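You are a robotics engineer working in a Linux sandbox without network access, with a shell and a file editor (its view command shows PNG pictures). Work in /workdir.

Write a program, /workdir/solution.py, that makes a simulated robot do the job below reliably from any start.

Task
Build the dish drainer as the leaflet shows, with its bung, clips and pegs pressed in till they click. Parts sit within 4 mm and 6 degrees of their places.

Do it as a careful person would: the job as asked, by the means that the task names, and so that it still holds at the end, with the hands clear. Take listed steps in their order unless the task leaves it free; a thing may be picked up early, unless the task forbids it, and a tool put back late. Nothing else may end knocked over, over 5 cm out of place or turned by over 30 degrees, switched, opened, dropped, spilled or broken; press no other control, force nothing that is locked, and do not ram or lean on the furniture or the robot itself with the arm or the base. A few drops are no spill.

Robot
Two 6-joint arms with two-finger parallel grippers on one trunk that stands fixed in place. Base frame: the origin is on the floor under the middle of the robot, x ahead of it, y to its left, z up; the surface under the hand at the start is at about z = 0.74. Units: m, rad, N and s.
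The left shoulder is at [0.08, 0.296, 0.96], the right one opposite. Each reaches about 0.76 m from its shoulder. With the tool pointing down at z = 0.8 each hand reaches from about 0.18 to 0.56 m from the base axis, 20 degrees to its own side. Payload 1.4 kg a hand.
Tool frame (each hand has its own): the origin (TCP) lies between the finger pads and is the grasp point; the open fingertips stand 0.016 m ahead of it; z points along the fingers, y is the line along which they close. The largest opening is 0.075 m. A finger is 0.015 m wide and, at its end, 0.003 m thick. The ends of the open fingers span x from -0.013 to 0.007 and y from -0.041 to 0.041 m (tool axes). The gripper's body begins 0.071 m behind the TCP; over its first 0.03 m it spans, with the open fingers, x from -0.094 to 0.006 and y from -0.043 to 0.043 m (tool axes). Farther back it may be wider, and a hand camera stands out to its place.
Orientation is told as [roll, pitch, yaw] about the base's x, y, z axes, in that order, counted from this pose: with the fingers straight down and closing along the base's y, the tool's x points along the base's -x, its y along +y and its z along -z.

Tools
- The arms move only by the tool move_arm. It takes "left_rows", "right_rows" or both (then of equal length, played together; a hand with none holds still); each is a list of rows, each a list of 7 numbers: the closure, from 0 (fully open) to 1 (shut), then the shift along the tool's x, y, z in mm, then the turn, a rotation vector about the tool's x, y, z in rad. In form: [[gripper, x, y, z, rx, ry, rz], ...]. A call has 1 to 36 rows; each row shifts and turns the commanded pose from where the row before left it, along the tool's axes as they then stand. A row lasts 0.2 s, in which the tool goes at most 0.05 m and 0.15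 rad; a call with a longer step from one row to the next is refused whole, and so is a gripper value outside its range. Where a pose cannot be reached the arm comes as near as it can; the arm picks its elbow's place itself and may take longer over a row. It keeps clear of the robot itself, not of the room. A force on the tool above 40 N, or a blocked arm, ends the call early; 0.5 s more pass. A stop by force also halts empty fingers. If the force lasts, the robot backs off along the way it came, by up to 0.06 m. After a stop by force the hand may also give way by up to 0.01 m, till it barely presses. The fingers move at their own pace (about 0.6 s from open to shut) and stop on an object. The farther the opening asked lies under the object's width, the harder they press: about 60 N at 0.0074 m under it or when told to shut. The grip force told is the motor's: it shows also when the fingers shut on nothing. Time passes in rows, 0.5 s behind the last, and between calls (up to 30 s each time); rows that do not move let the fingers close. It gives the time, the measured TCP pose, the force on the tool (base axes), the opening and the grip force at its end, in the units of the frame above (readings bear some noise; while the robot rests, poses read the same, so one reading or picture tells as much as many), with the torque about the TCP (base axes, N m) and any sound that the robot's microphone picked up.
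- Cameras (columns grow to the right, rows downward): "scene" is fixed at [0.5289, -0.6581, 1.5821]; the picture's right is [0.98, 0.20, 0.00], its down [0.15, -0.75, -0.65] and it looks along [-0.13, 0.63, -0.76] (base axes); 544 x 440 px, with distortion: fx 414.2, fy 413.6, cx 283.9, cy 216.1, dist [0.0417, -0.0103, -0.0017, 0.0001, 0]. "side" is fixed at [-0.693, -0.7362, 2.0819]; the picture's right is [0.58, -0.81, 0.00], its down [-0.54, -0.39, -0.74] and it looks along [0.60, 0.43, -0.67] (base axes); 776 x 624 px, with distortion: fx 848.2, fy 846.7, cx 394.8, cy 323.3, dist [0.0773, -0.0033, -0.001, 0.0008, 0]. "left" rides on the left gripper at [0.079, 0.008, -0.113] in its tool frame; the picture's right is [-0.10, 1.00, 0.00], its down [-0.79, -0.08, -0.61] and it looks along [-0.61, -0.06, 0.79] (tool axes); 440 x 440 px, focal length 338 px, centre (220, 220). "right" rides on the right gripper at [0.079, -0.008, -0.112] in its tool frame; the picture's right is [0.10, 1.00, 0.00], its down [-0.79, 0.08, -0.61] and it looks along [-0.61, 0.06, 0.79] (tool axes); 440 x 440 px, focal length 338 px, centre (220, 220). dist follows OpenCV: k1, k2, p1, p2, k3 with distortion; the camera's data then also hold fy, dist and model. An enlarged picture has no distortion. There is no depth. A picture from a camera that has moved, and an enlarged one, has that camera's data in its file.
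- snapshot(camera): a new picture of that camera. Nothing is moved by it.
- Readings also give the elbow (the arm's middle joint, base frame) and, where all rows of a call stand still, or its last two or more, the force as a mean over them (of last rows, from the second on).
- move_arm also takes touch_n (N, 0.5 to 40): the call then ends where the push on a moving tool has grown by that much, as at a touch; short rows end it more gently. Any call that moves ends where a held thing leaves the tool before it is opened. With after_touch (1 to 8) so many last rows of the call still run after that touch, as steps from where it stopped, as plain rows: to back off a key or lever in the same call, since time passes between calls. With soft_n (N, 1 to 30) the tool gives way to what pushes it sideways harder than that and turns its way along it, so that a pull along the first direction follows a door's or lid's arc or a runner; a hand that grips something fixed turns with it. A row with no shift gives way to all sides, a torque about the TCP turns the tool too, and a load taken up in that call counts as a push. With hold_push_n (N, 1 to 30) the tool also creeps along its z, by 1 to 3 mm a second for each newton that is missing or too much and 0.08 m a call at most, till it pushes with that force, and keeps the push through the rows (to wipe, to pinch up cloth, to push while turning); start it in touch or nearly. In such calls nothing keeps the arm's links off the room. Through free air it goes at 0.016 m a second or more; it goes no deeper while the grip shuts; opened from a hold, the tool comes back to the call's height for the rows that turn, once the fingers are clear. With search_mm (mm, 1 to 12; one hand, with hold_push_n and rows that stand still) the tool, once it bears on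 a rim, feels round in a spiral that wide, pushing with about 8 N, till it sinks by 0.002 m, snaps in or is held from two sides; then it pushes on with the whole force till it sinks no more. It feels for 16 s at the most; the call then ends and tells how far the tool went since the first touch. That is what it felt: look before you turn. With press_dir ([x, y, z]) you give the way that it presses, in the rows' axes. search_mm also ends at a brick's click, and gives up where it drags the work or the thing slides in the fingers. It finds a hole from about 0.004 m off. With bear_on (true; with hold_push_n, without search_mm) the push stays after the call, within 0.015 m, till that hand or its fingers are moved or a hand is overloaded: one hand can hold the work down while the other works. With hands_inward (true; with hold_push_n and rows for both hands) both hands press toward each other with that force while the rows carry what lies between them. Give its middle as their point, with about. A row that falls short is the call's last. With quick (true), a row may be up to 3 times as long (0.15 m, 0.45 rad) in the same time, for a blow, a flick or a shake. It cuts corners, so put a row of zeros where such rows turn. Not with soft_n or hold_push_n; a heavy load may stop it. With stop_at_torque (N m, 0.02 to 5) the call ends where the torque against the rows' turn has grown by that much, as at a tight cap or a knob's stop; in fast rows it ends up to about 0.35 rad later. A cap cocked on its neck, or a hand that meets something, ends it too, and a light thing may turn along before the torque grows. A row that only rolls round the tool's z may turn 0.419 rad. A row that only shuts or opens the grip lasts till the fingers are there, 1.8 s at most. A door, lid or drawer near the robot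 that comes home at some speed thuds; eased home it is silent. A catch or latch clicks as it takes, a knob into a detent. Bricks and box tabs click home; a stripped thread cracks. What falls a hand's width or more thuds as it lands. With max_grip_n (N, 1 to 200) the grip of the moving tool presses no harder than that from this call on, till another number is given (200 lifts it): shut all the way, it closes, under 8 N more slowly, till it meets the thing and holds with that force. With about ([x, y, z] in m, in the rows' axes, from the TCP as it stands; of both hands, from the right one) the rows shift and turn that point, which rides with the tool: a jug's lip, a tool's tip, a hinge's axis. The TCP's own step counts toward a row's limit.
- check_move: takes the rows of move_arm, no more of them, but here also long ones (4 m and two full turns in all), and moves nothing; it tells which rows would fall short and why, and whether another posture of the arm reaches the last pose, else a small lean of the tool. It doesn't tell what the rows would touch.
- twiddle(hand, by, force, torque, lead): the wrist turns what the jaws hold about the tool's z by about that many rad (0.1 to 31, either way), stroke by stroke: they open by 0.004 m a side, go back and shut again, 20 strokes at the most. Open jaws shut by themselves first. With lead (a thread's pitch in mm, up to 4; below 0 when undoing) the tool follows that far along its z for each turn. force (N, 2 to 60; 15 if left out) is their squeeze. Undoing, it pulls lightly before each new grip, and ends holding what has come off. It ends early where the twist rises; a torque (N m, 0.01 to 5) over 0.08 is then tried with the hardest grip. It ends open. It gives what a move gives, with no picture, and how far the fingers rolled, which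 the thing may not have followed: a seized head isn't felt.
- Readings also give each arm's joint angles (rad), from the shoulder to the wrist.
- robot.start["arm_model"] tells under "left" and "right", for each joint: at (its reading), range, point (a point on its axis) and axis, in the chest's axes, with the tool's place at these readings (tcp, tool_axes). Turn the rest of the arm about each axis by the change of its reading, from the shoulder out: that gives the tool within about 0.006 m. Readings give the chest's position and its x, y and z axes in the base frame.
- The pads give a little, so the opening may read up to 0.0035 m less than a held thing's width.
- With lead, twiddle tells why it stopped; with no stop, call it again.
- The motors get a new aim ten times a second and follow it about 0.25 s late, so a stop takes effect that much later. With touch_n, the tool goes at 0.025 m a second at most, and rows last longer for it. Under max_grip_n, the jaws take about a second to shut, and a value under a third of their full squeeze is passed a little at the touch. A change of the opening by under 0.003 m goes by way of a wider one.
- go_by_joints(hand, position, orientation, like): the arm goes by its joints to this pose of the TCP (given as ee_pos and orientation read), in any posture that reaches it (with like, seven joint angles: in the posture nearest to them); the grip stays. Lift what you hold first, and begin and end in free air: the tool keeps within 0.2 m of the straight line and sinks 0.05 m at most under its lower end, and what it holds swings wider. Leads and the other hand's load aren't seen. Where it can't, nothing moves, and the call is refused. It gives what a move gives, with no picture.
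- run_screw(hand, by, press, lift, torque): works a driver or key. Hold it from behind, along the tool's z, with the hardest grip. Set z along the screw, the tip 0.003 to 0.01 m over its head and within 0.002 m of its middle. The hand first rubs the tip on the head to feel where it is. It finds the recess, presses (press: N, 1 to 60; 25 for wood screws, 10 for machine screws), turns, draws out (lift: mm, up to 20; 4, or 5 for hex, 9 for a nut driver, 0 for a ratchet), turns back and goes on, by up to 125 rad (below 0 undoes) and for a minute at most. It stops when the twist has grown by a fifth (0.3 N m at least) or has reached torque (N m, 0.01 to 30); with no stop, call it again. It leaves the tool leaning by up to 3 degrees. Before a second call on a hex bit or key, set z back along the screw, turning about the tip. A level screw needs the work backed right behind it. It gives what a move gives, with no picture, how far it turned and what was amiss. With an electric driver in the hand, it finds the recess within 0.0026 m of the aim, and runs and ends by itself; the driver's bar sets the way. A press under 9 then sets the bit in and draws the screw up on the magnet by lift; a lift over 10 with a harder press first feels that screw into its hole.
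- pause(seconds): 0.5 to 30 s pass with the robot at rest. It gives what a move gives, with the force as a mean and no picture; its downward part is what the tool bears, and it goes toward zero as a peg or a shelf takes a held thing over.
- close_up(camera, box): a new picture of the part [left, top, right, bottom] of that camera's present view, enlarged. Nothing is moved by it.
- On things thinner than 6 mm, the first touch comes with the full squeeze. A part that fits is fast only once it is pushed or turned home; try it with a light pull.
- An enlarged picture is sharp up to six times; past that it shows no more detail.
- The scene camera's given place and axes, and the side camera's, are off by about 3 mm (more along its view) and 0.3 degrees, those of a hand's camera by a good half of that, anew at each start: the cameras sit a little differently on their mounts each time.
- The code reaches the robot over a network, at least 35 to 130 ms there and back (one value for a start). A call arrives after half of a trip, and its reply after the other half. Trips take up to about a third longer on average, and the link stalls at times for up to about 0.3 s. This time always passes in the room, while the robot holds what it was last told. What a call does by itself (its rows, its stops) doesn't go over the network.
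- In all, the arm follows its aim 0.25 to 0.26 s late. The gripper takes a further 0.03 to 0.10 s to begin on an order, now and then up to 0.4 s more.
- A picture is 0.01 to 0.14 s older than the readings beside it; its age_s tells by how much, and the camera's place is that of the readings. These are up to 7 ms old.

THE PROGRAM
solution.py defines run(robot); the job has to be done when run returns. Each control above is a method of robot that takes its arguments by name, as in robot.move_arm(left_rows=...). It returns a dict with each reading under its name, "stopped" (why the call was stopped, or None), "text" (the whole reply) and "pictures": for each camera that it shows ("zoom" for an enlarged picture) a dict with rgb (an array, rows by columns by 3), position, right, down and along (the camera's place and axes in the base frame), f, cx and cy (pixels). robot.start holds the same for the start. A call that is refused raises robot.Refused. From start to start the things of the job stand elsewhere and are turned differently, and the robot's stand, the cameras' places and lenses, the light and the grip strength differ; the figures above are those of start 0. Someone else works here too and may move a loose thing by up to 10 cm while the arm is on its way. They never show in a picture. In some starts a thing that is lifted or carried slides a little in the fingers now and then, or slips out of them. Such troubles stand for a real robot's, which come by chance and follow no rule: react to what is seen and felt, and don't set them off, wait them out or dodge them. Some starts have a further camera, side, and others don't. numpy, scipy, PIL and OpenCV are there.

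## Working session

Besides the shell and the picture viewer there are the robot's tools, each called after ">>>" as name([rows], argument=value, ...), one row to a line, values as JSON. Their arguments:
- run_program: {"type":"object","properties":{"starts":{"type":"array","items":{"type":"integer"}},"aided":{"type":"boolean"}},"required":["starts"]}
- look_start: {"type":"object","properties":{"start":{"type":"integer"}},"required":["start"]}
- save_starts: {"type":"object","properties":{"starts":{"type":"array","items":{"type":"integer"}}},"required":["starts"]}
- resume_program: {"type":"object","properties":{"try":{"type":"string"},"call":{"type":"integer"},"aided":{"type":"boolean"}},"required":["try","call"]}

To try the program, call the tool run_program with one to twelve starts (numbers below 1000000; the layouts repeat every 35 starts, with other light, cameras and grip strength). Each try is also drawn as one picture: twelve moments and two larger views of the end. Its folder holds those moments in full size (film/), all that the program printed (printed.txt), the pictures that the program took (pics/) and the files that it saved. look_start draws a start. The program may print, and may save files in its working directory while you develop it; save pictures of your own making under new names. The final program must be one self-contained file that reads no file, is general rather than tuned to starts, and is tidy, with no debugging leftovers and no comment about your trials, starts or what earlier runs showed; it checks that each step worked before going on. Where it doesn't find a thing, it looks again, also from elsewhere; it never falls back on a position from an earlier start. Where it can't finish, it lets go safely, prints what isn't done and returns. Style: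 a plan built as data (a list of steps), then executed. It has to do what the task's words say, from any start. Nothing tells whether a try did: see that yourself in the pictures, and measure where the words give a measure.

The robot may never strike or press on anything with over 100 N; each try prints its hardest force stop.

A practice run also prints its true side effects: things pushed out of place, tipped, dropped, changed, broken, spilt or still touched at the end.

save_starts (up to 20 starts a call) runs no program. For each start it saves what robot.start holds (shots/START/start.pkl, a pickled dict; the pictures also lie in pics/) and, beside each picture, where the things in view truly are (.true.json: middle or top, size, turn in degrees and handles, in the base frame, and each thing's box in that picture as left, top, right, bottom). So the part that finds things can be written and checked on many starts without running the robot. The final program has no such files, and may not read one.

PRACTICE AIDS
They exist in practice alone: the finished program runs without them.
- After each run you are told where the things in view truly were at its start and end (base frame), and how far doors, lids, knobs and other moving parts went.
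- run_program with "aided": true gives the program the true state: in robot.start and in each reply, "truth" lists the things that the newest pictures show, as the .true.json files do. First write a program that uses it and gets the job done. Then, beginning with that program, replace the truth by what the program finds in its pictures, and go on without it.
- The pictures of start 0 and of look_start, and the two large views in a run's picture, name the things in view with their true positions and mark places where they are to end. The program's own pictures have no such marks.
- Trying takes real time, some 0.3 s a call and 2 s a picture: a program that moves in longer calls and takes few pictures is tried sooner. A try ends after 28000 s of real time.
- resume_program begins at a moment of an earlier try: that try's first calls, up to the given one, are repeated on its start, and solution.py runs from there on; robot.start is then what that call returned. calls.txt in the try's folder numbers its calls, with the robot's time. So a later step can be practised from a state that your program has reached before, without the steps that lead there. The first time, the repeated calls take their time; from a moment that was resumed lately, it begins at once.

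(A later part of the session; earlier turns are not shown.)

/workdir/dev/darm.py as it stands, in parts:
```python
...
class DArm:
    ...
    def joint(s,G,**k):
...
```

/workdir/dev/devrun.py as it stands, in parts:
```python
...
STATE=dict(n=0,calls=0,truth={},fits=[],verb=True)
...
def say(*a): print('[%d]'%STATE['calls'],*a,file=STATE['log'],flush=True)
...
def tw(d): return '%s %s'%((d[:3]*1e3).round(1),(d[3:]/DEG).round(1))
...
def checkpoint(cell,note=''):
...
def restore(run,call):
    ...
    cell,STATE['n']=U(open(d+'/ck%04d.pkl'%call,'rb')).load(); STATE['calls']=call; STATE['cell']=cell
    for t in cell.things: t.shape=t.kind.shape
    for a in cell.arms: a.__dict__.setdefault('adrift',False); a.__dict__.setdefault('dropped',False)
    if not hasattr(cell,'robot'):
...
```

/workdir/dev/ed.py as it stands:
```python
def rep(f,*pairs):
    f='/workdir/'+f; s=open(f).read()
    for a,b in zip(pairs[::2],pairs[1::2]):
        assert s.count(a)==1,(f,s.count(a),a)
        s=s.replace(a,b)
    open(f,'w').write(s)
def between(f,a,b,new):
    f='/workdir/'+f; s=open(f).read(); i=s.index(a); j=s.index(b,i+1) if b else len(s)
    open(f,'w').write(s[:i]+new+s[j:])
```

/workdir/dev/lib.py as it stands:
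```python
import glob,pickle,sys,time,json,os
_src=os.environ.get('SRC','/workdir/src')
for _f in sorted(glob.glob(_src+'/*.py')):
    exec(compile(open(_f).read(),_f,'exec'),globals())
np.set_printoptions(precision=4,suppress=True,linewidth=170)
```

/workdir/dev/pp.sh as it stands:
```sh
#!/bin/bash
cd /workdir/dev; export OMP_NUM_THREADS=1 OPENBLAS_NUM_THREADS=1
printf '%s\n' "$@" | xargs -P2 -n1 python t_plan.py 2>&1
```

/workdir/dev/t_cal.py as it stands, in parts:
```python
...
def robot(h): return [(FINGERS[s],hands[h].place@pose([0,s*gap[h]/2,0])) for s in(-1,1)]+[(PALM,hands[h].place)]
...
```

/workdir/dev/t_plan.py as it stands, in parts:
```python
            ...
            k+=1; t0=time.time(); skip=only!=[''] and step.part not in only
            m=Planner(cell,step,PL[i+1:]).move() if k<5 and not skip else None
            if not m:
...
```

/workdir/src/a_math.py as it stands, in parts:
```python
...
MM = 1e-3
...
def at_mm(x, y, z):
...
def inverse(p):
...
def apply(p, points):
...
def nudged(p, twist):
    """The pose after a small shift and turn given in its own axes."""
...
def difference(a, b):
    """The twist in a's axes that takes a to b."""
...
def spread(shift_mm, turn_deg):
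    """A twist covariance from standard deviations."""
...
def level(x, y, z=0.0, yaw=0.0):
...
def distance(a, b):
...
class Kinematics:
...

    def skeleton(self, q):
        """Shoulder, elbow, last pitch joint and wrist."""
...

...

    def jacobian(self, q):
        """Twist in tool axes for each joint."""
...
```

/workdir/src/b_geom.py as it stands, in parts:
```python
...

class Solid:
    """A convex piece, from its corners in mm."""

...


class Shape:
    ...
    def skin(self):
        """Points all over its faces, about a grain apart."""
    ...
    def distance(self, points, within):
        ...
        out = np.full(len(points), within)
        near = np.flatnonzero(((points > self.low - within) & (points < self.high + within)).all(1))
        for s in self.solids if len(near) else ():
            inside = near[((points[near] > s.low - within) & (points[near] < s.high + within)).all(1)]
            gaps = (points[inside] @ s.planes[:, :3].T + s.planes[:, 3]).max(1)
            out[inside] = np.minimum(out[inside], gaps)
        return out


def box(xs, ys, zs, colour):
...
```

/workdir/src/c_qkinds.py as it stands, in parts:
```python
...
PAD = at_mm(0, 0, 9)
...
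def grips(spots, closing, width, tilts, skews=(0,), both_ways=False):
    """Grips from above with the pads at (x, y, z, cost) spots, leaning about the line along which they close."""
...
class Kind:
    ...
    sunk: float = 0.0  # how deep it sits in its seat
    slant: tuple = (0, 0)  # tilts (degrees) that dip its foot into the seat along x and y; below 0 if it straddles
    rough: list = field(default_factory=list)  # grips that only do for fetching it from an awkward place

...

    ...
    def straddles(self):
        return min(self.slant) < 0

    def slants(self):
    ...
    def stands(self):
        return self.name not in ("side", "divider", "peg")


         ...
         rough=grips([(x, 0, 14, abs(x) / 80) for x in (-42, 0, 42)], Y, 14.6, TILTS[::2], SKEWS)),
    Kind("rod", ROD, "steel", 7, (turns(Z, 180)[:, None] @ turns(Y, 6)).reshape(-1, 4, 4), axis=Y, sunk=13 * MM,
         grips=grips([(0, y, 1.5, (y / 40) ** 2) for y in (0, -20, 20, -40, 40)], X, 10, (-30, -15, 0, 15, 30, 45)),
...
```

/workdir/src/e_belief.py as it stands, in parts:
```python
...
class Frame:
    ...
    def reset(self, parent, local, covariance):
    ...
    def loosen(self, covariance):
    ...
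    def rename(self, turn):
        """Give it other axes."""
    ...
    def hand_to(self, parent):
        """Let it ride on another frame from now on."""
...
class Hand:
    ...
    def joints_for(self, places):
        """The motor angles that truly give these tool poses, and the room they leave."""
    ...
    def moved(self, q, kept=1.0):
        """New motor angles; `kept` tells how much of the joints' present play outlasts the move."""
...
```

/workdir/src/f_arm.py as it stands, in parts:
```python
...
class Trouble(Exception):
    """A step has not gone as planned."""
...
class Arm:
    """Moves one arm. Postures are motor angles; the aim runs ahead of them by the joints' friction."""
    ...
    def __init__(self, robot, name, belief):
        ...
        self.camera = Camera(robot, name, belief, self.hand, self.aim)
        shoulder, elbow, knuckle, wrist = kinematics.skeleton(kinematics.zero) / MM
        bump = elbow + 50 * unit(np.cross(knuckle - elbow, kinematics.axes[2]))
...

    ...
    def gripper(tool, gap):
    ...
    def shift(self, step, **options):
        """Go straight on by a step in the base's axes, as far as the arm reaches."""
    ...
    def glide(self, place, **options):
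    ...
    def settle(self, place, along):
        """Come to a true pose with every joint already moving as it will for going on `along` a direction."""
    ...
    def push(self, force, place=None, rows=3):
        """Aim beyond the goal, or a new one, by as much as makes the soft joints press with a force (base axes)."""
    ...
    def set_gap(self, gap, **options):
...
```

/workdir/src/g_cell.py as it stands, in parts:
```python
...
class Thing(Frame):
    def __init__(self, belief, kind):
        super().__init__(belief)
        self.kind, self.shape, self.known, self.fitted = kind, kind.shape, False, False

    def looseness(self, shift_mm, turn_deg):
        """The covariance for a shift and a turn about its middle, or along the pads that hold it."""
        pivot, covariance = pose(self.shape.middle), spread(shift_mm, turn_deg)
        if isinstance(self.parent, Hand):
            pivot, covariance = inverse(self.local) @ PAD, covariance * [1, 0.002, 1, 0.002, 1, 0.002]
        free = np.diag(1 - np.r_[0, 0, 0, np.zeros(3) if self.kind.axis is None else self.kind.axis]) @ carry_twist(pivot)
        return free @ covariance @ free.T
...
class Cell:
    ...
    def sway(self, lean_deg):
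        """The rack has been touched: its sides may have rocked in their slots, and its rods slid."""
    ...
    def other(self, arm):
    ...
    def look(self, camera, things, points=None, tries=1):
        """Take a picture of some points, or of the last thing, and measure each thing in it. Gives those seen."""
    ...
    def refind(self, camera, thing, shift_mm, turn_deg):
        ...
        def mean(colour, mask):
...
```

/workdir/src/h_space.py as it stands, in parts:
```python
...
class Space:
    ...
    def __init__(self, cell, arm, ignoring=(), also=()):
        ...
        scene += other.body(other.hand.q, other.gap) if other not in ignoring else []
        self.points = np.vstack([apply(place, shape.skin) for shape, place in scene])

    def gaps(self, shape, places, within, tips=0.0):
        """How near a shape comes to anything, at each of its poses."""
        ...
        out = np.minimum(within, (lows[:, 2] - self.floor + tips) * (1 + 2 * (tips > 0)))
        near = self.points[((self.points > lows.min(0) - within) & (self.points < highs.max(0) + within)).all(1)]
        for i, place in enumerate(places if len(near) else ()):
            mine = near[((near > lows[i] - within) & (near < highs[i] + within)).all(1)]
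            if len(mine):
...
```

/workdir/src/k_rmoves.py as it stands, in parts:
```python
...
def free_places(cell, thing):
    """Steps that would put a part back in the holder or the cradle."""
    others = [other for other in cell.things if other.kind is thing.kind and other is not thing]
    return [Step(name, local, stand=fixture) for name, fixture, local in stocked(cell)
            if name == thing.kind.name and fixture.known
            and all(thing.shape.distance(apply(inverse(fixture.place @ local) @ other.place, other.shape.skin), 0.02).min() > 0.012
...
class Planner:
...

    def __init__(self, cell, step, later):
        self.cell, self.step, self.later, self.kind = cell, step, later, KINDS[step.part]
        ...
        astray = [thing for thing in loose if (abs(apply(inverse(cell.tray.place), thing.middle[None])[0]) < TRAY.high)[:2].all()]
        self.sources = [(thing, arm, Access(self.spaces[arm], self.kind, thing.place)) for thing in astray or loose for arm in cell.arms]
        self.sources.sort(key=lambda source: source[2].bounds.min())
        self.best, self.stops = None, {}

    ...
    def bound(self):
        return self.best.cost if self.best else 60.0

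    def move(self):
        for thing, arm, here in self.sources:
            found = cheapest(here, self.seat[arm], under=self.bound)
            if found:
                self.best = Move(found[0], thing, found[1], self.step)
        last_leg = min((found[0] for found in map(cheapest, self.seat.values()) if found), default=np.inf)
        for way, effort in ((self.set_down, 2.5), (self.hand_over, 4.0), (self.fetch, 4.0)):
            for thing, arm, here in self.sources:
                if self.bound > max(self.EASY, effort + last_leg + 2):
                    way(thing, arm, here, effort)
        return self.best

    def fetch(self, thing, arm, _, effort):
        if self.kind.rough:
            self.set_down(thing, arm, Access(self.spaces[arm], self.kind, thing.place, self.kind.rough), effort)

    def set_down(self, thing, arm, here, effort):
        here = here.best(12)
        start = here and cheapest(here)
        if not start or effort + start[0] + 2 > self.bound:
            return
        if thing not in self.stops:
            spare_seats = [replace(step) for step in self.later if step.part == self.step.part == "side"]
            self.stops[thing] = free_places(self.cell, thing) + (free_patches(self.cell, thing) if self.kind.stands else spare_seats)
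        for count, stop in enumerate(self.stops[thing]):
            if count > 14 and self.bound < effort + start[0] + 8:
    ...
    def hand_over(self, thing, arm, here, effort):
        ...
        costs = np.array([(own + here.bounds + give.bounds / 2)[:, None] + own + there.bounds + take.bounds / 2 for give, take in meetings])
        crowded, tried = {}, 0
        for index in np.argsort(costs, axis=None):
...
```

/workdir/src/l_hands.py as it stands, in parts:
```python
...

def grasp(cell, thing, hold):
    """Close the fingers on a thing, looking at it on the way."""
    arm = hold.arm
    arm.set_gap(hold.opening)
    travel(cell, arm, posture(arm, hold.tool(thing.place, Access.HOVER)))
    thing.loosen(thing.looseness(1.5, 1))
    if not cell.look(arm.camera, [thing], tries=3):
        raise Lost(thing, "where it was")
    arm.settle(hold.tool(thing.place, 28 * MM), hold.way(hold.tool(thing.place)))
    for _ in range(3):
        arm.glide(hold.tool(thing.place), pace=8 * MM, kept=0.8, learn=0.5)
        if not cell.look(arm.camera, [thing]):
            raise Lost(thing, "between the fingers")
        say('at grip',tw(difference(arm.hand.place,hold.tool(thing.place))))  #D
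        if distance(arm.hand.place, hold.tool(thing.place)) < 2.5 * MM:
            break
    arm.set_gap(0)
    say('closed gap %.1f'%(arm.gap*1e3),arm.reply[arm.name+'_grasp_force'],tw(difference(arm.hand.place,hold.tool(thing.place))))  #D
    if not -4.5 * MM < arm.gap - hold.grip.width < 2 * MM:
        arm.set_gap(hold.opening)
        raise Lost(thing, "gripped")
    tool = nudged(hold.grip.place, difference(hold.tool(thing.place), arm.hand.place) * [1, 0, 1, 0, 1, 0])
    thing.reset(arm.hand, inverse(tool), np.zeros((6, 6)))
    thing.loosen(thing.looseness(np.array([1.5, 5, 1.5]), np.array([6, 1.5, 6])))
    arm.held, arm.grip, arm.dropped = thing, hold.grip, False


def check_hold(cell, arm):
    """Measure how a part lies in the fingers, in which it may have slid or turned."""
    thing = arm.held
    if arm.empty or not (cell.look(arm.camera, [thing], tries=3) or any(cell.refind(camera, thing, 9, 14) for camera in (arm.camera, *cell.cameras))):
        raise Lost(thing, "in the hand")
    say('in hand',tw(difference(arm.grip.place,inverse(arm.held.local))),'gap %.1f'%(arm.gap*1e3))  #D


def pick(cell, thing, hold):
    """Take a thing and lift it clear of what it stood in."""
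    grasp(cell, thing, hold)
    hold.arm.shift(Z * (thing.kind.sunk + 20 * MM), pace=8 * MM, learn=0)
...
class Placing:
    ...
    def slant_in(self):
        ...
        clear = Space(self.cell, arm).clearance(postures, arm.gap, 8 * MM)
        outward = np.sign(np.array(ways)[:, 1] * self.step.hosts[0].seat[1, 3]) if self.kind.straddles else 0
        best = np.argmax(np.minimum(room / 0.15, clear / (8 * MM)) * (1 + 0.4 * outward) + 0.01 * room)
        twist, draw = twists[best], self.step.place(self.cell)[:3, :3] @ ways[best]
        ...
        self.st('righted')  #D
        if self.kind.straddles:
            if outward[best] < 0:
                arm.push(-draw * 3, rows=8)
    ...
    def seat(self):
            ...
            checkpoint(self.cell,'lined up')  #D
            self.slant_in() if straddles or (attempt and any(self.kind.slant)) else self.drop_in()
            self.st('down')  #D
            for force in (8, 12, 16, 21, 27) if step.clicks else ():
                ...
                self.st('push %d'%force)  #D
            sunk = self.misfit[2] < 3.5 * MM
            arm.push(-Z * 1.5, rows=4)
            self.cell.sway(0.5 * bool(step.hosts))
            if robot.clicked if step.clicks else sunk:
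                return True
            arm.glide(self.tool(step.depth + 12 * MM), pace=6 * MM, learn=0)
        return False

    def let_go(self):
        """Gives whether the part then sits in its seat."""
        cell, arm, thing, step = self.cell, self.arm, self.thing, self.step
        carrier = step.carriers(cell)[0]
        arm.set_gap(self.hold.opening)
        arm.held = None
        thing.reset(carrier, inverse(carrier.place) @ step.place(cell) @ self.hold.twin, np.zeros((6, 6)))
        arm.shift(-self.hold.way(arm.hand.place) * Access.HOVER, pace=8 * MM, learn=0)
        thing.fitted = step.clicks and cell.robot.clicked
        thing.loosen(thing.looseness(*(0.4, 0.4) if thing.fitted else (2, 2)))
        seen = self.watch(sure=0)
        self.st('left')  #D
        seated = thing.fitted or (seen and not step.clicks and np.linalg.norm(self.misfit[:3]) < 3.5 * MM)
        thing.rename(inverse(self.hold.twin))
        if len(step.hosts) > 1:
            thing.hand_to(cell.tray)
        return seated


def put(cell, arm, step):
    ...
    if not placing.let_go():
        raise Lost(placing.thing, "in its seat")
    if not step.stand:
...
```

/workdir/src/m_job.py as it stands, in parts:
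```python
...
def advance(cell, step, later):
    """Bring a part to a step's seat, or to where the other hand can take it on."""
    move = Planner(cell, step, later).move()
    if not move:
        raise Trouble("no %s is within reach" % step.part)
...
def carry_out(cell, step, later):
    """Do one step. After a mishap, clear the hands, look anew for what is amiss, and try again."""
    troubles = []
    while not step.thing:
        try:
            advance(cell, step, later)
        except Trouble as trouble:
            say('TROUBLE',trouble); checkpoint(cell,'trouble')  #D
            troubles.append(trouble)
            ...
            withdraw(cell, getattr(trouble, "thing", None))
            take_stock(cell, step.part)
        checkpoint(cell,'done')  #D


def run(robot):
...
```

```bash
cd /workdir/dev; python - <<'E'
from ed import *
rep('src/b_geom.py',"""class Solid:""","""def boxed(points, low, high):
    \"\"\"The indices of the points that lie in a box.\"\"\"
    x, y, z = points.T
    return np.flatnonzero((x > low[0]) & (x < high[0]) & (y > low[1]) & (y < high[1]) & (z > low[2]) & (z < high[2]))


class Solid:""",
"""        near = np.flatnonzero(((points > self.low - within) & (points < self.high + within)).all(1))
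        for s in self.solids if len(near) else ():
            inside = near[((points[near] > s.low - within) & (points[near] < s.high + within)).all(1)]
            gaps = (points[inside] @ s.planes[:, :3].T + s.planes[:, 3]).max(1)
""","""        near = boxed(points, self.low - within, self.high + within)
        for s in self.solids if len(near) else ():
            inside = near[boxed(points[near], s.low - within, s.high + within)]
            gaps = (s.planes[:, :3] @ points[inside].T + s.planes[:, 3:]).max(0)
""")
rep('src/h_space.py',"""        self.points = np.vstack([apply(place, shape.skin) for shape, place in scene])
""","""        points = np.vstack([apply(place, shape.skin) for shape, place in scene])
        self.points = np.asfortranarray(points[np.argsort(points[:, 1])])
""","""        near = self.points[((self.points > lows.min(0) - within) & (self.points < highs.max(0) + within)).all(1)]
""","""        low, high = lows.min(0) - within, highs.max(0) + within
        strip = self.points[slice(*np.searchsorted(self.points[:, 1], [low[1], high[1]]))]
        near = np.asfortranarray(strip[boxed(strip, low, high)])
""","""near[((near > lows[i] - within) & (near < highs[i] + within)).all(1)]""","near[boxed(near, lows[i] - within, highs[i] + within)]")
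between('src/a_math.py','    def skeleton(','    def jacobian(','''    def skeleton(self, links):
        """Shoulder, elbow, last pitch joint and wrist."""
        spots = zip(links[1:5], (*self.points[1:4], self.wrist))
        return np.stack([link[..., :3, :3] @ p + link[..., :3, 3] for link, p in spots], -2)

    def gravity(self, q):
        """The torque (N m) that the arm's own weight puts on each joint."""
        links = self.links(q)
        spots = self.skeleton(links)
        weights = [(1, 1.2, spots[..., 0:2, :].mean(-2)), (2, 0.9, spots[..., 1:3, :].mean(-2)),
                   (3, 0.45, spots[..., 3, :]), (4, 0.95, (links[-1] @ (self.tool @ [-0.042, 0, -0.112, 1]))[..., :3])]
        torques = []
        for i, link in enumerate(links):
            point, axis = (link @ np.r_[self.points[i], 1])[..., :3], link[..., :3, :3] @ self.axes[i]
            lever = sum((mass * (middle - point) for last, mass, middle in weights if last >= i), 0 * point)
            torques.append(9.81 * (lever[..., 0] * axis[..., 1] - lever[..., 1] * axis[..., 0]))
        return np.stack(torques, -1)

''')
rep('src/f_arm.py',"kinematics.skeleton(kinematics.zero)","kinematics.skeleton(kinematics.links(kinematics.zero))")
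between('src/k_rmoves.py','        crowded, tried = {}, 0',None,'''        tries = {}
        for index in np.argsort(costs, axis=None):
            m, g, h = np.unravel_index(index, costs.shape)
            if effort + costs[m, g, h] + 0.5 > self.bound:
                break
            give, take = meetings[m]
            s, t = give.costs[g].argmin(), take.costs[h].argmin()
            if (g, s, h, t) not in tries:
                tries[g, s, h, t] = 5 * grippers_clear(kind.twins[s] @ grips[g].place, kind.twins[t] @ grips[h].place, grips[g].width, grips[h].width)
            if not tries[g, s, h, t]:
                continue
            tries[g, s, h, t] -= 1
            bodies = [a.body(a.hand.joints_for(tool)[0], grips[i].width) for a, tool, i in ((arm, give.tools[g, s], g), (other, take.tools[h, t], h))]
            holds = [access.check(i, j, Space(self.cell, a, self.cell.arms, body), 6 * MM)
                     for access, i, j, a, body in ((give, g, s, arm, bodies[1]), (take, h, t, other, bodies[0]))]
            cost = all(holds) and effort + own[g] + own[h] + here.bounds[g] + there.bounds[h] + (holds[0].cost + holds[1].cost) / 2
            if cost and cost < self.bound:
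                self.best = Move(cost, thing, here.hold(g), self.step, (stations[m], *holds))


def grippers_clear(first, second, *widths):
    """Whether two grippers at these poses keep far enough from each other."""
    points = np.vstack([apply(place, shape.skin[::3]) for shape, place in Arm.gripper(second, widths[1])])
    return all(shape.distance(apply(inverse(place), points), 0.012).min() > 7 * MM + spare
               for (shape, place), spare in zip(Arm.gripper(first, widths[0] + 11 * MM), Space.SPARE))
''')
E
python - <<'E'
import sys; sys.path.insert(0,'/workdir/dev')
from devrun import *
k=restore('000_off01',0).arms[0].kinematics; q=np.array([.3,.6,1.2,.5,1.2,.7]); print(k.gravity(q))
e=1e-5
def U(q):
    L=k.links(q); s=k.skeleton(L); return 9.81*(1.2*s[0:2,2].mean()+.9*s[1:3,2].mean()+.45*s[3,2]+.95*(L[-1]@k.tool@[-0.042,0,-0.112,1])[2])
print([round(-(U(q+e*d)-U(q))/e,3) for d in np.eye(6)])
E
export OMP_NUM_THREADS=1; (ONLY=divider LIM=5 python t_plan.py 3 22 23 19 > /tmp/o2 & ONLY=rod python t_plan.py 18 23; wait; cat /tmp/o2)
```

```text
[0.     9.9156 5.6749 1.0973 0.1292 0.    ]
[np.float64(-0.0), np.float64(9.916), np.float64(5.675), np.float64(1.097), np.float64(0.129), np.float64(-0.012)]
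18 [0.5  0.14] relays 1 8s 
   11 rod5 [0.69 0.52] 13.0 l [0 0 4] lean 36 roll 36 op 30 via [0.31 0.48] skew 0 5s
23 [0.55 0.03] relays 1 8s 
   11 rod6 [0.77 0.38] 14.3 l [ 0 80  4] lean 46 roll -12 op 30 via [ 0.34 -0.01] skew 0 4s
3 [0.55 0.04] relays 0 2s 
   19 divider NONE [ 0.38 -0.34  0.8 ]
22 [0.55 0.03] relays 0 2s 
   19 divider NONE [ 0.4  -0.33  0.8 ]
23 [0.55 0.03] relays 1 2s 
   19 divider0 [ 0.43 -0.41] 14.2 r [ 0 13 32] lean 60 roll 0 op 23  [ 0.3  -0.06] r [ 0 13 32] lean 60 roll 0 op 23 l [ 0  0 94] lean 50 roll 0 op 23 skew 0 2s
19 [0.5  0.08] relays 1 2s 
   19 divider0 [ 0.33 -0.29] 10.4 r [  0 -13  32] lean 50 roll 0 op 23  [0.3  0.06] r [  0 -13  32] lean 50 roll 0 op 23 l [ 0  0 94] lean 40 roll 0 op 23 skew 0 2s
```

```bash
cd /workdir/dev; cat > /tmp/t.py <<'E'
import sys; sys.path.insert(0,'/workdir/dev')
from devrun import *
STATE['log']=sys.stdout
k=KINDS['divider']
T=(-70,-60,-50,-40,40,50,60,70,78)
k.grips=grips([(0,y,z,0) for y in (-14,14) for z in (68,58,48,40,32)],X,3,T)+grips([(0,0,z,0) for z in (94.5,)],Y,39,(30,40,50,60,70))+grips([(0,0,z,0) for z in (45,30)],Y,39,T)
tl=lambda g:-round(np.arctan2(g.place[2,0],-g.place[2,2])/DEG)
d=lambda g:(*((g.place@PAD)[1:3,3]*1e3).round().astype(int).tolist(),round(g.width*1e3),tl(g))
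pairs=[(g,h) for g in range(len(k.grips)) for h in range(90,95) if any(grippers_clear(k.grips[g].place,t@k.grips[h].place,k.grips[g].width,k.grips[h].width) for t in k.twins)]
print({d(k.grips[g]):[tl(k.grips[b]) for a,b in pairs if a==g] for g,h in pairs})
for n in map(int,sys.argv[1:]):
    cell=restore('000_off%02d'%n,0); P_=leaflet()
    for step in P_[:19]:
        t=[t for t in cell.stock[step.part] if not t.fitted][0]
        t.reset(cell.table,inverse(cell.table.place)@step.place(cell),spread(1,1)); t.fitted=t.known=True; step.thing=t
    l,r=cell.arms
    A=Access(Space(cell,r,[l]),k,cell.stock['divider'][0].place)
    print(n,[(d(k.grips[g]),round(A.hold(g).cost,1)) for g in {g for g,h in pairs} if A.hold(g)])
E
python /tmp/t.py 3 22 23 8 16 | sed 's/np.float64//g; s/, /,/g'
```

```text
{(-14,68,3,-70): [30,40,50,60,70],(-14,58,3,-70): [30,40,50,60,70],(-14,58,3,-60): [30,40,50,60,70],(-14,48,3,-70): [30,40,50,60,70],(-14,48,3,-60): [30,40,50,60,70],(-14,40,3,-70): [30,40,50,60,70],(-14,40,3,-60): [30,40,50,60,70],(-14,32,3,-70): [30,40,50,60,70],(-14,32,3,-60): [30,40,50,60,70],(14,58,3,-70): [30,40,50,60,70],(14,48,3,-70): [30,40,50,60,70],(14,48,3,78): [60,70],(14,40,3,-70): [30,40,50,60,70],(14,40,3,78): [30,40,50,60,70],(14,32,3,-70): [30,40,50,60,70],(14,32,3,78): [30,40,50,60,70],(0,45,39,-70): [30,40,50,60,70],(0,45,39,-60): [40,50,60,70],(0,45,39,-50): [60,70],(0,45,39,-40): [70],(0,45,39,78): [30,40,50,60,70],(0,30,39,-70): [30,40,50,60,70],(0,30,39,-60): [30,40,50,60,70],(0,30,39,-50): [50,60,70],(0,30,39,-40): [70],(0,30,39,70): [40,50,60,70],(0,30,39,78): [30,40,50,60,70]}
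3 []
22 []
23 [((-14,58,3,-60),(2.3))]
8 []
16 [((-14,58,3,-60),(2.3))]
```

```bash
cd /workdir/dev; python - <<'E'
from ed import *
rep('src/k_rmoves.py','''    """Steps that would put a part back in the holder or the cradle."""
    others = [other for other in cell.things if other.kind is thing.kind and other is not thing]
    return [Step(name, local, stand=fixture) for name, fixture, local in stocked(cell)
''','''    """Steps that would put a part back in the holder or the cradle, or the divider between two rods like a plate."""
    others = [other for other in cell.things if other.kind is thing.kind and other is not thing]
    racked = [("divider", cell.tray, at_mm(np.mean(LOW_NOTCHES[2:]), y, FLOOR)) for y in (0, -35, 35)]
    return [Step(name, local, stand=fixture) for name, fixture, local in stocked(cell) + racked * all(t.fitted for t in cell.stock["rod"])
''')
E
export OMP_NUM_THREADS=1; (ONLY=divider LIM=0 python t_plan.py 3 22 23 19 7 > /tmp/o2 & python - <<'E'
import sys; sys.path.insert(0,'/workdir/dev')
from devrun import *
STATE['log']=sys.stdout
for n in (3,8):
  for what in ('none','rev0','rev1','gone0','gone1','peg'):
    cell=restore('000_off%02d'%n,0); PL=leaflet(); S=sorted(cell.stock['side'],key=lambda t:t.place[1,3])
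    if what[:3]=='rev': S[int(what[3])].rename(level(0,0,0,np.pi))
    if what[:4]=='gone': S[int(what[4])].known=False
    if what=='peg': max(cell.stock['peg'],key=lambda t:t.place[0,3]).known=False
    m=Planner(cell,PL[0],PL[1:]).move(); print(n,what,m and (round(m.cost,1),m.goal is PL[0]))
E
wait; cat /tmp/o2)
```

```text
3 none None
3 rev0 None
3 rev1 None
3 gone0 (np.float64(3.0), True)
3 gone1 None
3 peg None
8 none (np.float64(3.2), True)
8 rev0 (np.float64(3.2), True)
8 rev1 (np.float64(3.1), True)
8 gone0 (np.float64(3.2), True)
8 gone1 (np.float64(2.9), True)
8 peg (np.float64(3.2), True)
3 [0.55 0.04] relays 1 2s 
   19 divider0 [ 0.38 -0.34] 9.2 l [ 0 13 94] lean 70 roll 0 op 23 via [0.49 0.07] skew 0 2s 
   19 divider0 [0.49 0.07] 2.7 l [ 0  0 94] lean 40 roll 0 op 59  skew 0 0s
22 [0.55 0.03] relays 1 2s 
   19 divider0 [ 0.4  -0.33] 8.7 l [ 0 13 94] lean 70 roll 0 op 23 via [0.49 0.07] skew 0 2s 
   19 divider0 [0.49 0.07] 2.7 l [ 0  0 94] lean 40 roll -0 op 59  skew 0 0s
23 [0.55 0.03] relays 1 1s 
   19 divider0 [ 0.43 -0.41] 6.6 r [ 0  0 94] lean 40 roll 0 op 23 via [ 0.49 -0.  ] skew 0 0s 
   19 divider0 [ 0.49 -0.  ] 2.8 l [ 0  0 94] lean 40 roll -0 op 59  skew 0 0s
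19 [0.5  0.08] relays 1 2s 
   19 divider0 [ 0.33 -0.29] 7.5 l [ 0 13 94] lean 60 roll 0 op 23 via [0.44 0.12] skew 0 1s 
   19 divider0 [0.44 0.12] 2.7 l [ 0  0 94] lean 40 roll -0 op 59  skew 0 1s
7 [0.5  0.13] relays 1 2s 
   19 divider0 [ 0.34 -0.25] 7.1 l [ 0  0 94] lean 50 roll 0 op 23 via [0.44 0.17] skew 0 1s 
   19 divider0 [0.44 0.17] 2.7 l [ 0  0 94] lean 40 roll -0 op 59  skew 0 1s
```

```bash
cd /workdir/dev; python - <<'E'
from ed import *
rep('src/c_qkinds.py',"""        return min(self.slant) < 0
""","""        return self.name.endswith("clip")
""","""        return self.name not in ("side", "divider", "peg")
""","""        return self.name not in ("divider", "peg")

    @property
    def foot(self):
        \"\"\"Two points far apart that tell whether it is in its seat.\"\"\"
        half = self.shape.high * (X, Y)[self.shape.high[:2].argmax()]
        return np.array([half, -half])
""","axis=Y, sunk=13 * MM,","axis=Y, sunk=13 * MM, slant=(0, -2.5),",
"along x and y; below 0 if it straddles","along x and y; below 0 if it hooks over it")
rep('src/g_cell.py',"self.kind, self.shape, self.known, self.fitted = kind, kind.shape, False, False",
"self.kind, self.shape, self.known, self.fitted, self.pinned = kind, kind.shape, False, False, False",
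"""        if isinstance(self.parent, Hand):
            pivot, covariance = inverse(self.local) @ PAD, covariance * [1, 0.002, 1, 0.002, 1, 0.002]
""","""        if isinstance(self.parent, Hand):
            pivot, covariance = inverse(self.local) @ PAD, covariance * ([1, 0.002] * 3 if self.pinned else [1, 0.05, 1, 1, 1, 1])
""")
rep('src/k_rmoves.py',"""    def __init__(self, cell, step, later):""","""    def __init__(self, cell, step, later, only=None):""",
"""        self.sources = [(thing, arm, Access(self.spaces[arm], self.kind, thing.place)) for thing in astray or loose for arm in cell.arms]
""","""        self.sources = [(thing, arm, Access(self.spaces[arm], self.kind, thing.place))
                        for thing in ([only] if only else astray or loose) for arm in cell.arms]
""",
"""        return self.best

    def fetch(""","""        return self.best

    def clearing(self):
        \"\"\"A move that sets aside another part which is in the way.\"\"\"
        cell = self.cell
        for wanted in dict.fromkeys(source[0] for source in self.sources):
            near = [t for t in cell.things if t.kind.grips and not t.fitted and t is not wanted and distance(t.place, wanted.place) < 0.25]
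            for thing in sorted(near, key=lambda t: np.linalg.norm(t.corners - wanted.middle, axis=1).min()):
                thing.known = False
                helps = Planner(cell, self.step, self.later, wanted).move()
                thing.known = True
                if helps:
                    planner = Planner(cell, Step(thing.kind.name, inverse(cell.tray.place) @ thing.place), [], thing)
                    planner.stops[thing] = [stop for stop in planner.stops_for(thing) if distance(stop.place(cell), wanted.place) > 0.27]
                    for source in planner.sources:
                        planner.set_down(*source, 0)
                    if planner.best:
                        return planner.best
        return None

    def stops_for(self, thing):
        if thing not in self.stops:
            spare_seats = [replace(step) for step in self.later if step.part == self.step.part == "side"]
            self.stops[thing] = spare_seats or free_places(self.cell, thing) + (free_patches(self.cell, thing) if self.kind.stands else [])
        return self.stops[thing]

    def fetch(""",
"""        if thing not in self.stops:
            spare_seats = [replace(step) for step in self.later if step.part == self.step.part == "side"]
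            self.stops[thing] = free_places(self.cell, thing) + (free_patches(self.cell, thing) if self.kind.stands else spare_seats)
        for count, stop in enumerate(self.stops[thing]):""","""        for count, stop in enumerate(self.stops_for(thing)):""")
rep('src/m_job.py',"""    move = Planner(cell, step, later).move()
""","""    planner = Planner(cell, step, later)
    move = planner.move() or planner.clearing()
""")
rep('dev/t_plan.py',"m=Planner(cell,step,PL[i+1:]).move() if k<5 and not skip else None","pl=not skip and Planner(cell,step,PL[i+1:]); m=(pl.move() or pl.clearing()) if k<5 and not skip else None")

between('src/l_hands.py','def grasp(','def check_hold(','''def grasp(cell, thing, hold):
    """Close the fingers on a thing, looking at it on the way."""
    arm, grip, planned = hold.arm, hold.grip, thing.middle
    arm.set_gap(hold.opening)
    travel(cell, arm, posture(arm, hold.tool(thing.place, Access.HOVER)))
    thing.loosen(thing.looseness(1.5, 1))
    if not cell.look(arm.camera, [thing], tries=3):
        raise Lost(thing, "where it was")
    if np.linalg.norm(thing.middle - planned) > 9 * MM and not hold.aloft:
        raise Trouble("the %s has to be taken another way" % thing.kind.name)
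    tool = hold.tool(thing.place)
    tips = min(apply(place, shape.corners)[:, 2].min() for shape, place in arm.gripper(tool, hold.opening)[:2])
    short = max(0, cell.table.place[2, 3] - tips) / -hold.way(tool)[2]
    arm.settle(hold.tool(thing.place, 28 * MM), hold.way(tool))
    for _ in range(3):
        arm.glide(hold.tool(thing.place, short), pace=8 * MM, kept=0.8, learn=0.5)
        if not cell.look(arm.camera, [thing]):
            raise Lost(thing, "between the fingers")
        say('at grip',tw(difference(arm.hand.place,hold.tool(thing.place,short))),'short %.1f'%(short*1e3))  #D
        if distance(arm.hand.place, hold.tool(thing.place, short)) < (1.3 if short else 2.5) * MM:
            break
    if short > MM:  # leaning fingers only get down to a thing on the table once they are nearly shut
        arm.set_gap(grip.width + 5 * MM)
        arm.push(-Z * 1.5, hold.tool(thing.place), 5)
    arm.set_gap(0)
    say('closed gap %.1f'%(arm.gap*1e3),arm.reply[arm.name+'_grasp_force'],tw(difference(arm.hand.place,hold.tool(thing.place))))  #D
    if not -4.5 * MM < arm.gap - grip.width < 2 * MM + grip.width * abs(grip.skew) / 2:
        arm.set_gap(hold.opening)
        raise Lost(thing, "gripped")
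    tool = nudged(grip.place, difference(hold.tool(thing.place), arm.hand.place) * [1, 0, 1, 0, 1, 0])
    thing.reset(arm.hand, inverse(tool), np.zeros((6, 6)))
    thing.pinned = thing.kind.axis is Y or any(grip is other for other in thing.kind.grips)
    unsure = 6 if thing.pinned else 3 + 0.6 * abs(grip.skew) / DEG
    thing.loosen(thing.looseness(np.array([1.5, 5, 1.5]), np.array([unsure, 1.5 if thing.pinned else 4, unsure])))
    arm.held, arm.grip, arm.dropped = thing, grip, False


''')
rep('src/l_hands.py',"""        outward = np.sign(np.array(ways)[:, 1] * self.step.hosts[0].seat[1, 3]) if self.kind.straddles else 0
""","""        outward = np.sign(np.array(ways)[:, 1] * self.step.hosts[0].seat[1, 3]) if self.kind.straddles else 0
""",
"""        if self.kind.straddles:
            if outward""","""        if self.kind.straddles:
            if outward""",
"""            self.slant_in() if straddles or (attempt and any(self.kind.slant)) else self.drop_in()
""","""            self.slant_in() if straddles or (attempt and not step.on_table) else self.drop_in()
""",
"""            sunk = self.misfit[2] < 3.5 * MM
            arm.push(-Z * 1.5, rows=4)
            self.cell.sway(0.5 * bool(step.hosts))
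            if robot.clicked if step.clicks else sunk:
                return True
            arm.glide(self.tool(step.depth + 12 * MM), pace=6 * MM, learn=0)
        return False
""","""            sunk = self.misfit[2] < 3.5 * MM
            arm.push(-Z * 1.5, rows=4)
            self.cell.sway(0.5 * bool(step.hosts))
            if robot.clicked if step.clicks else sunk and self.looks_home():
                return True
            arm.shift(Z * max(4 * MM, step.depth + 12 * MM - self.misfit[2]), pace=6 * MM, learn=0)
            self.thing.loosen(self.thing.looseness(1, 2))
            check_hold(self.cell, arm)
        return False

    @property
    def off(self):
        \"\"\"How far the worse end of the part's foot is from its place: sideways, and above it.\"\"\"
        ends = apply(inverse(self.step.place(self.cell)) @ self.thing.place @ inverse(self.hold.twin), self.kind.foot) - self.kind.foot
        return np.linalg.norm(ends[:, :2], axis=1).max(), ends[:, 2].max()

    def looks_home(self):
        \"\"\"Whether the cameras agree with the arm that the part is down, for it may have given way in the fingers.\"\"\"
        self.thing.loosen(self.thing.looseness(0.7, 1.5))
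        self.arm.hand.moved(self.arm.hand.q, 0.5)
        seen = self.watch(sure=0.6 * MM)
        self.st('home? %s %.1f %.1f'%(seen,self.off[0]*1e3,self.off[1]*1e3))  #D
        return self.step.on_table or not seen or (self.off[0] < (7 if self.step.stand else 3.5) * MM and self.off[1] < 3 * MM)
""",
"""        seen = self.watch(sure=0)
        self.st('left')  #D
        seated = thing.fitted or (seen and not step.clicks and np.linalg.norm(self.misfit[:3]) < 3.5 * MM)
        thing.rename(inverse(self.hold.twin))
        if len(step.hosts) > 1:
            thing.hand_to(cell.tray)
        return seated
""","""        seen = self.watch(sure=0) or thing.fitted or any(cell.refind(camera, thing, 7, 8) for camera in (*cell.cameras, arm.camera))
        self.st('left %s %.1f %.1f'%(seen,self.off[0]*1e3,self.off[1]*1e3))  #D
        seated = thing.fitted or step.stand or (not step.clicks and max(self.off) < 4 * MM)
        thing.rename(inverse(self.hold.twin))
        if len(step.hosts) > 1:
            thing.hand_to(cell.tray)
        if not seen:
            raise Lost(thing, "where it was put")
        return seated
""",
"""        raise Lost(placing.thing, "in its seat")""","""        raise Trouble("the %s is not in its seat" % step.part)""")
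rep('src/m_job.py',"""    troubles = []
    while not step.thing:
        try:
""","""    troubles = []
    for _ in range(12):
        if step.thing:
            return
        try:
""","""            take_stock(cell, step.part)
        checkpoint(cell,'done')  #D
""","""            take_stock(cell, step.part)
        checkpoint(cell,'done')  #D
    raise Trouble("the %s does not get to its seat" % step.part)
""")
rep('dev/devrun.py',"    for t in cell.things: t.shape=t.kind.shape\n","    for g in cell.stock.values():\n        for t in g: t.shape=t.kind.shape; t.__dict__.setdefault('pinned',True)\n")
E
LIM=14 ./pp.sh $(seq 0 23)
```

```text
0 [0.45 0.03] relays 1 8s
1 [0.4  0.08] relays 4 22s
2 [0.45 0.08] relays 4 20s
3 [0.55 0.04] relays 5 21s
4 [0.41 0.13] relays 3 15s
6 [0.4  0.04] relays 1 11s
5 [0.5  0.03] relays 3 18s
7 [0.5  0.13] relays 2 8s
9 [0.45 0.09] relays 1 9s
8 [ 0.54 -0.01] relays 2 14s
10 [ 0.5  -0.02] relays 1 8s
11 [0.5  0.14] relays 3 13s
12 [ 0.4  -0.01] relays 1 11s
14 [ 0.5  -0.02] relays 0 6s
13 [ 0.45 -0.02] relays 2 13s
15 [ 0.5  -0.02] relays 1 8s
16 [ 0.56 -0.02] relays 2 16s
18 [0.5  0.14] relays 3 13s
17 [ 0.41 -0.06] relays 3 38s 
   10 rod4 [0.63 0.34] 7.3 l [  0 -40   1] lean 6 roll -6 op 30  skew 0 12s 
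   11 rod1 [0.18 0.31] 12.0 l [ 0 55  4] lean 24 roll -24 op 21 via [0.35 0.41] skew 0 14s
19 [0.5  0.08] relays 4 14s
21 [0.49 0.09] relays 3 11s
20 [0.49 0.09] relays 4 19s
22 [0.55 0.03] relays 3 15s 
   11 rod6 [0.76 0.32] 15.4 l [  0 -55   4] lean 36 roll 36 op 30 via [0.34 0.03] skew 0 6s
23 [0.55 0.03] relays 3 13s 
   11 rod6 [0.77 0.38] 14.3 l [ 0 80  4] lean 46 roll -12 op 30 via [ 0.34 -0.01] skew 0 5s
```

```bash
cd /workdir; ls; ls src dev; wc -l src/*; cat solution.py; ls runs | tail -30
```

```text
dev
pics
runs
shots
solution.py
src
start0
dev:
__pycache__
base.py
build.py
cmp.py
darm.py
devrun.py
ed.py
fix.pkl
lg.sh
lib.py
log.sh
models.py
mont.py
off.py
pp.sh
refit.py
show.py
sum.sh
t_b1.py
t_cal.py
t_conf.py
t_feat.py
t_find.py
t_lay.py
t_map.py
t_plan.py
t_rod.py
t_why.py
tr.py

src:
a_math.py
b_geom.py
c_parts.py
c_qkinds.py
d_vision.py
d_wfind.py
e_belief.py
f_arm.py
g_cell.py
h_space.py
i_survey.py
j_grasp.py
k_plan.py
k_rmoves.py
l_hands.py
m_job.py
   199 src/a_math.py
   104 src/b_geom.py
    94 src/c_parts.py
   100 src/c_qkinds.py
   247 src/d_vision.py
    79 src/d_wfind.py
   151 src/e_belief.py
   194 src/f_arm.py
   206 src/g_cell.py
    94 src/h_space.py
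   141 src/i_survey.py
    87 src/j_grasp.py
    51 src/k_plan.py
   149 src/k_rmoves.py
   258 src/l_hands.py
   102 src/m_job.py
  2256 total
import sys; sys.path.insert(0,'/workdir/dev')
from devrun import *
@wrap
def run(cell): survey(cell)
011_start0
011_start10
011_start3
012_start0
013_start0
014_start0
015_start0
016_start0
017_start0
018_start0
019_start0
020_start0
021_start0
022_start0
023_start1
023_start10
023_start2
023_start3
023_start4
023_start5
023_start6
023_start7
023_start8
023_start9
025_start1
025_start11
025_start4
025_start5
025_start6
025_start9
```

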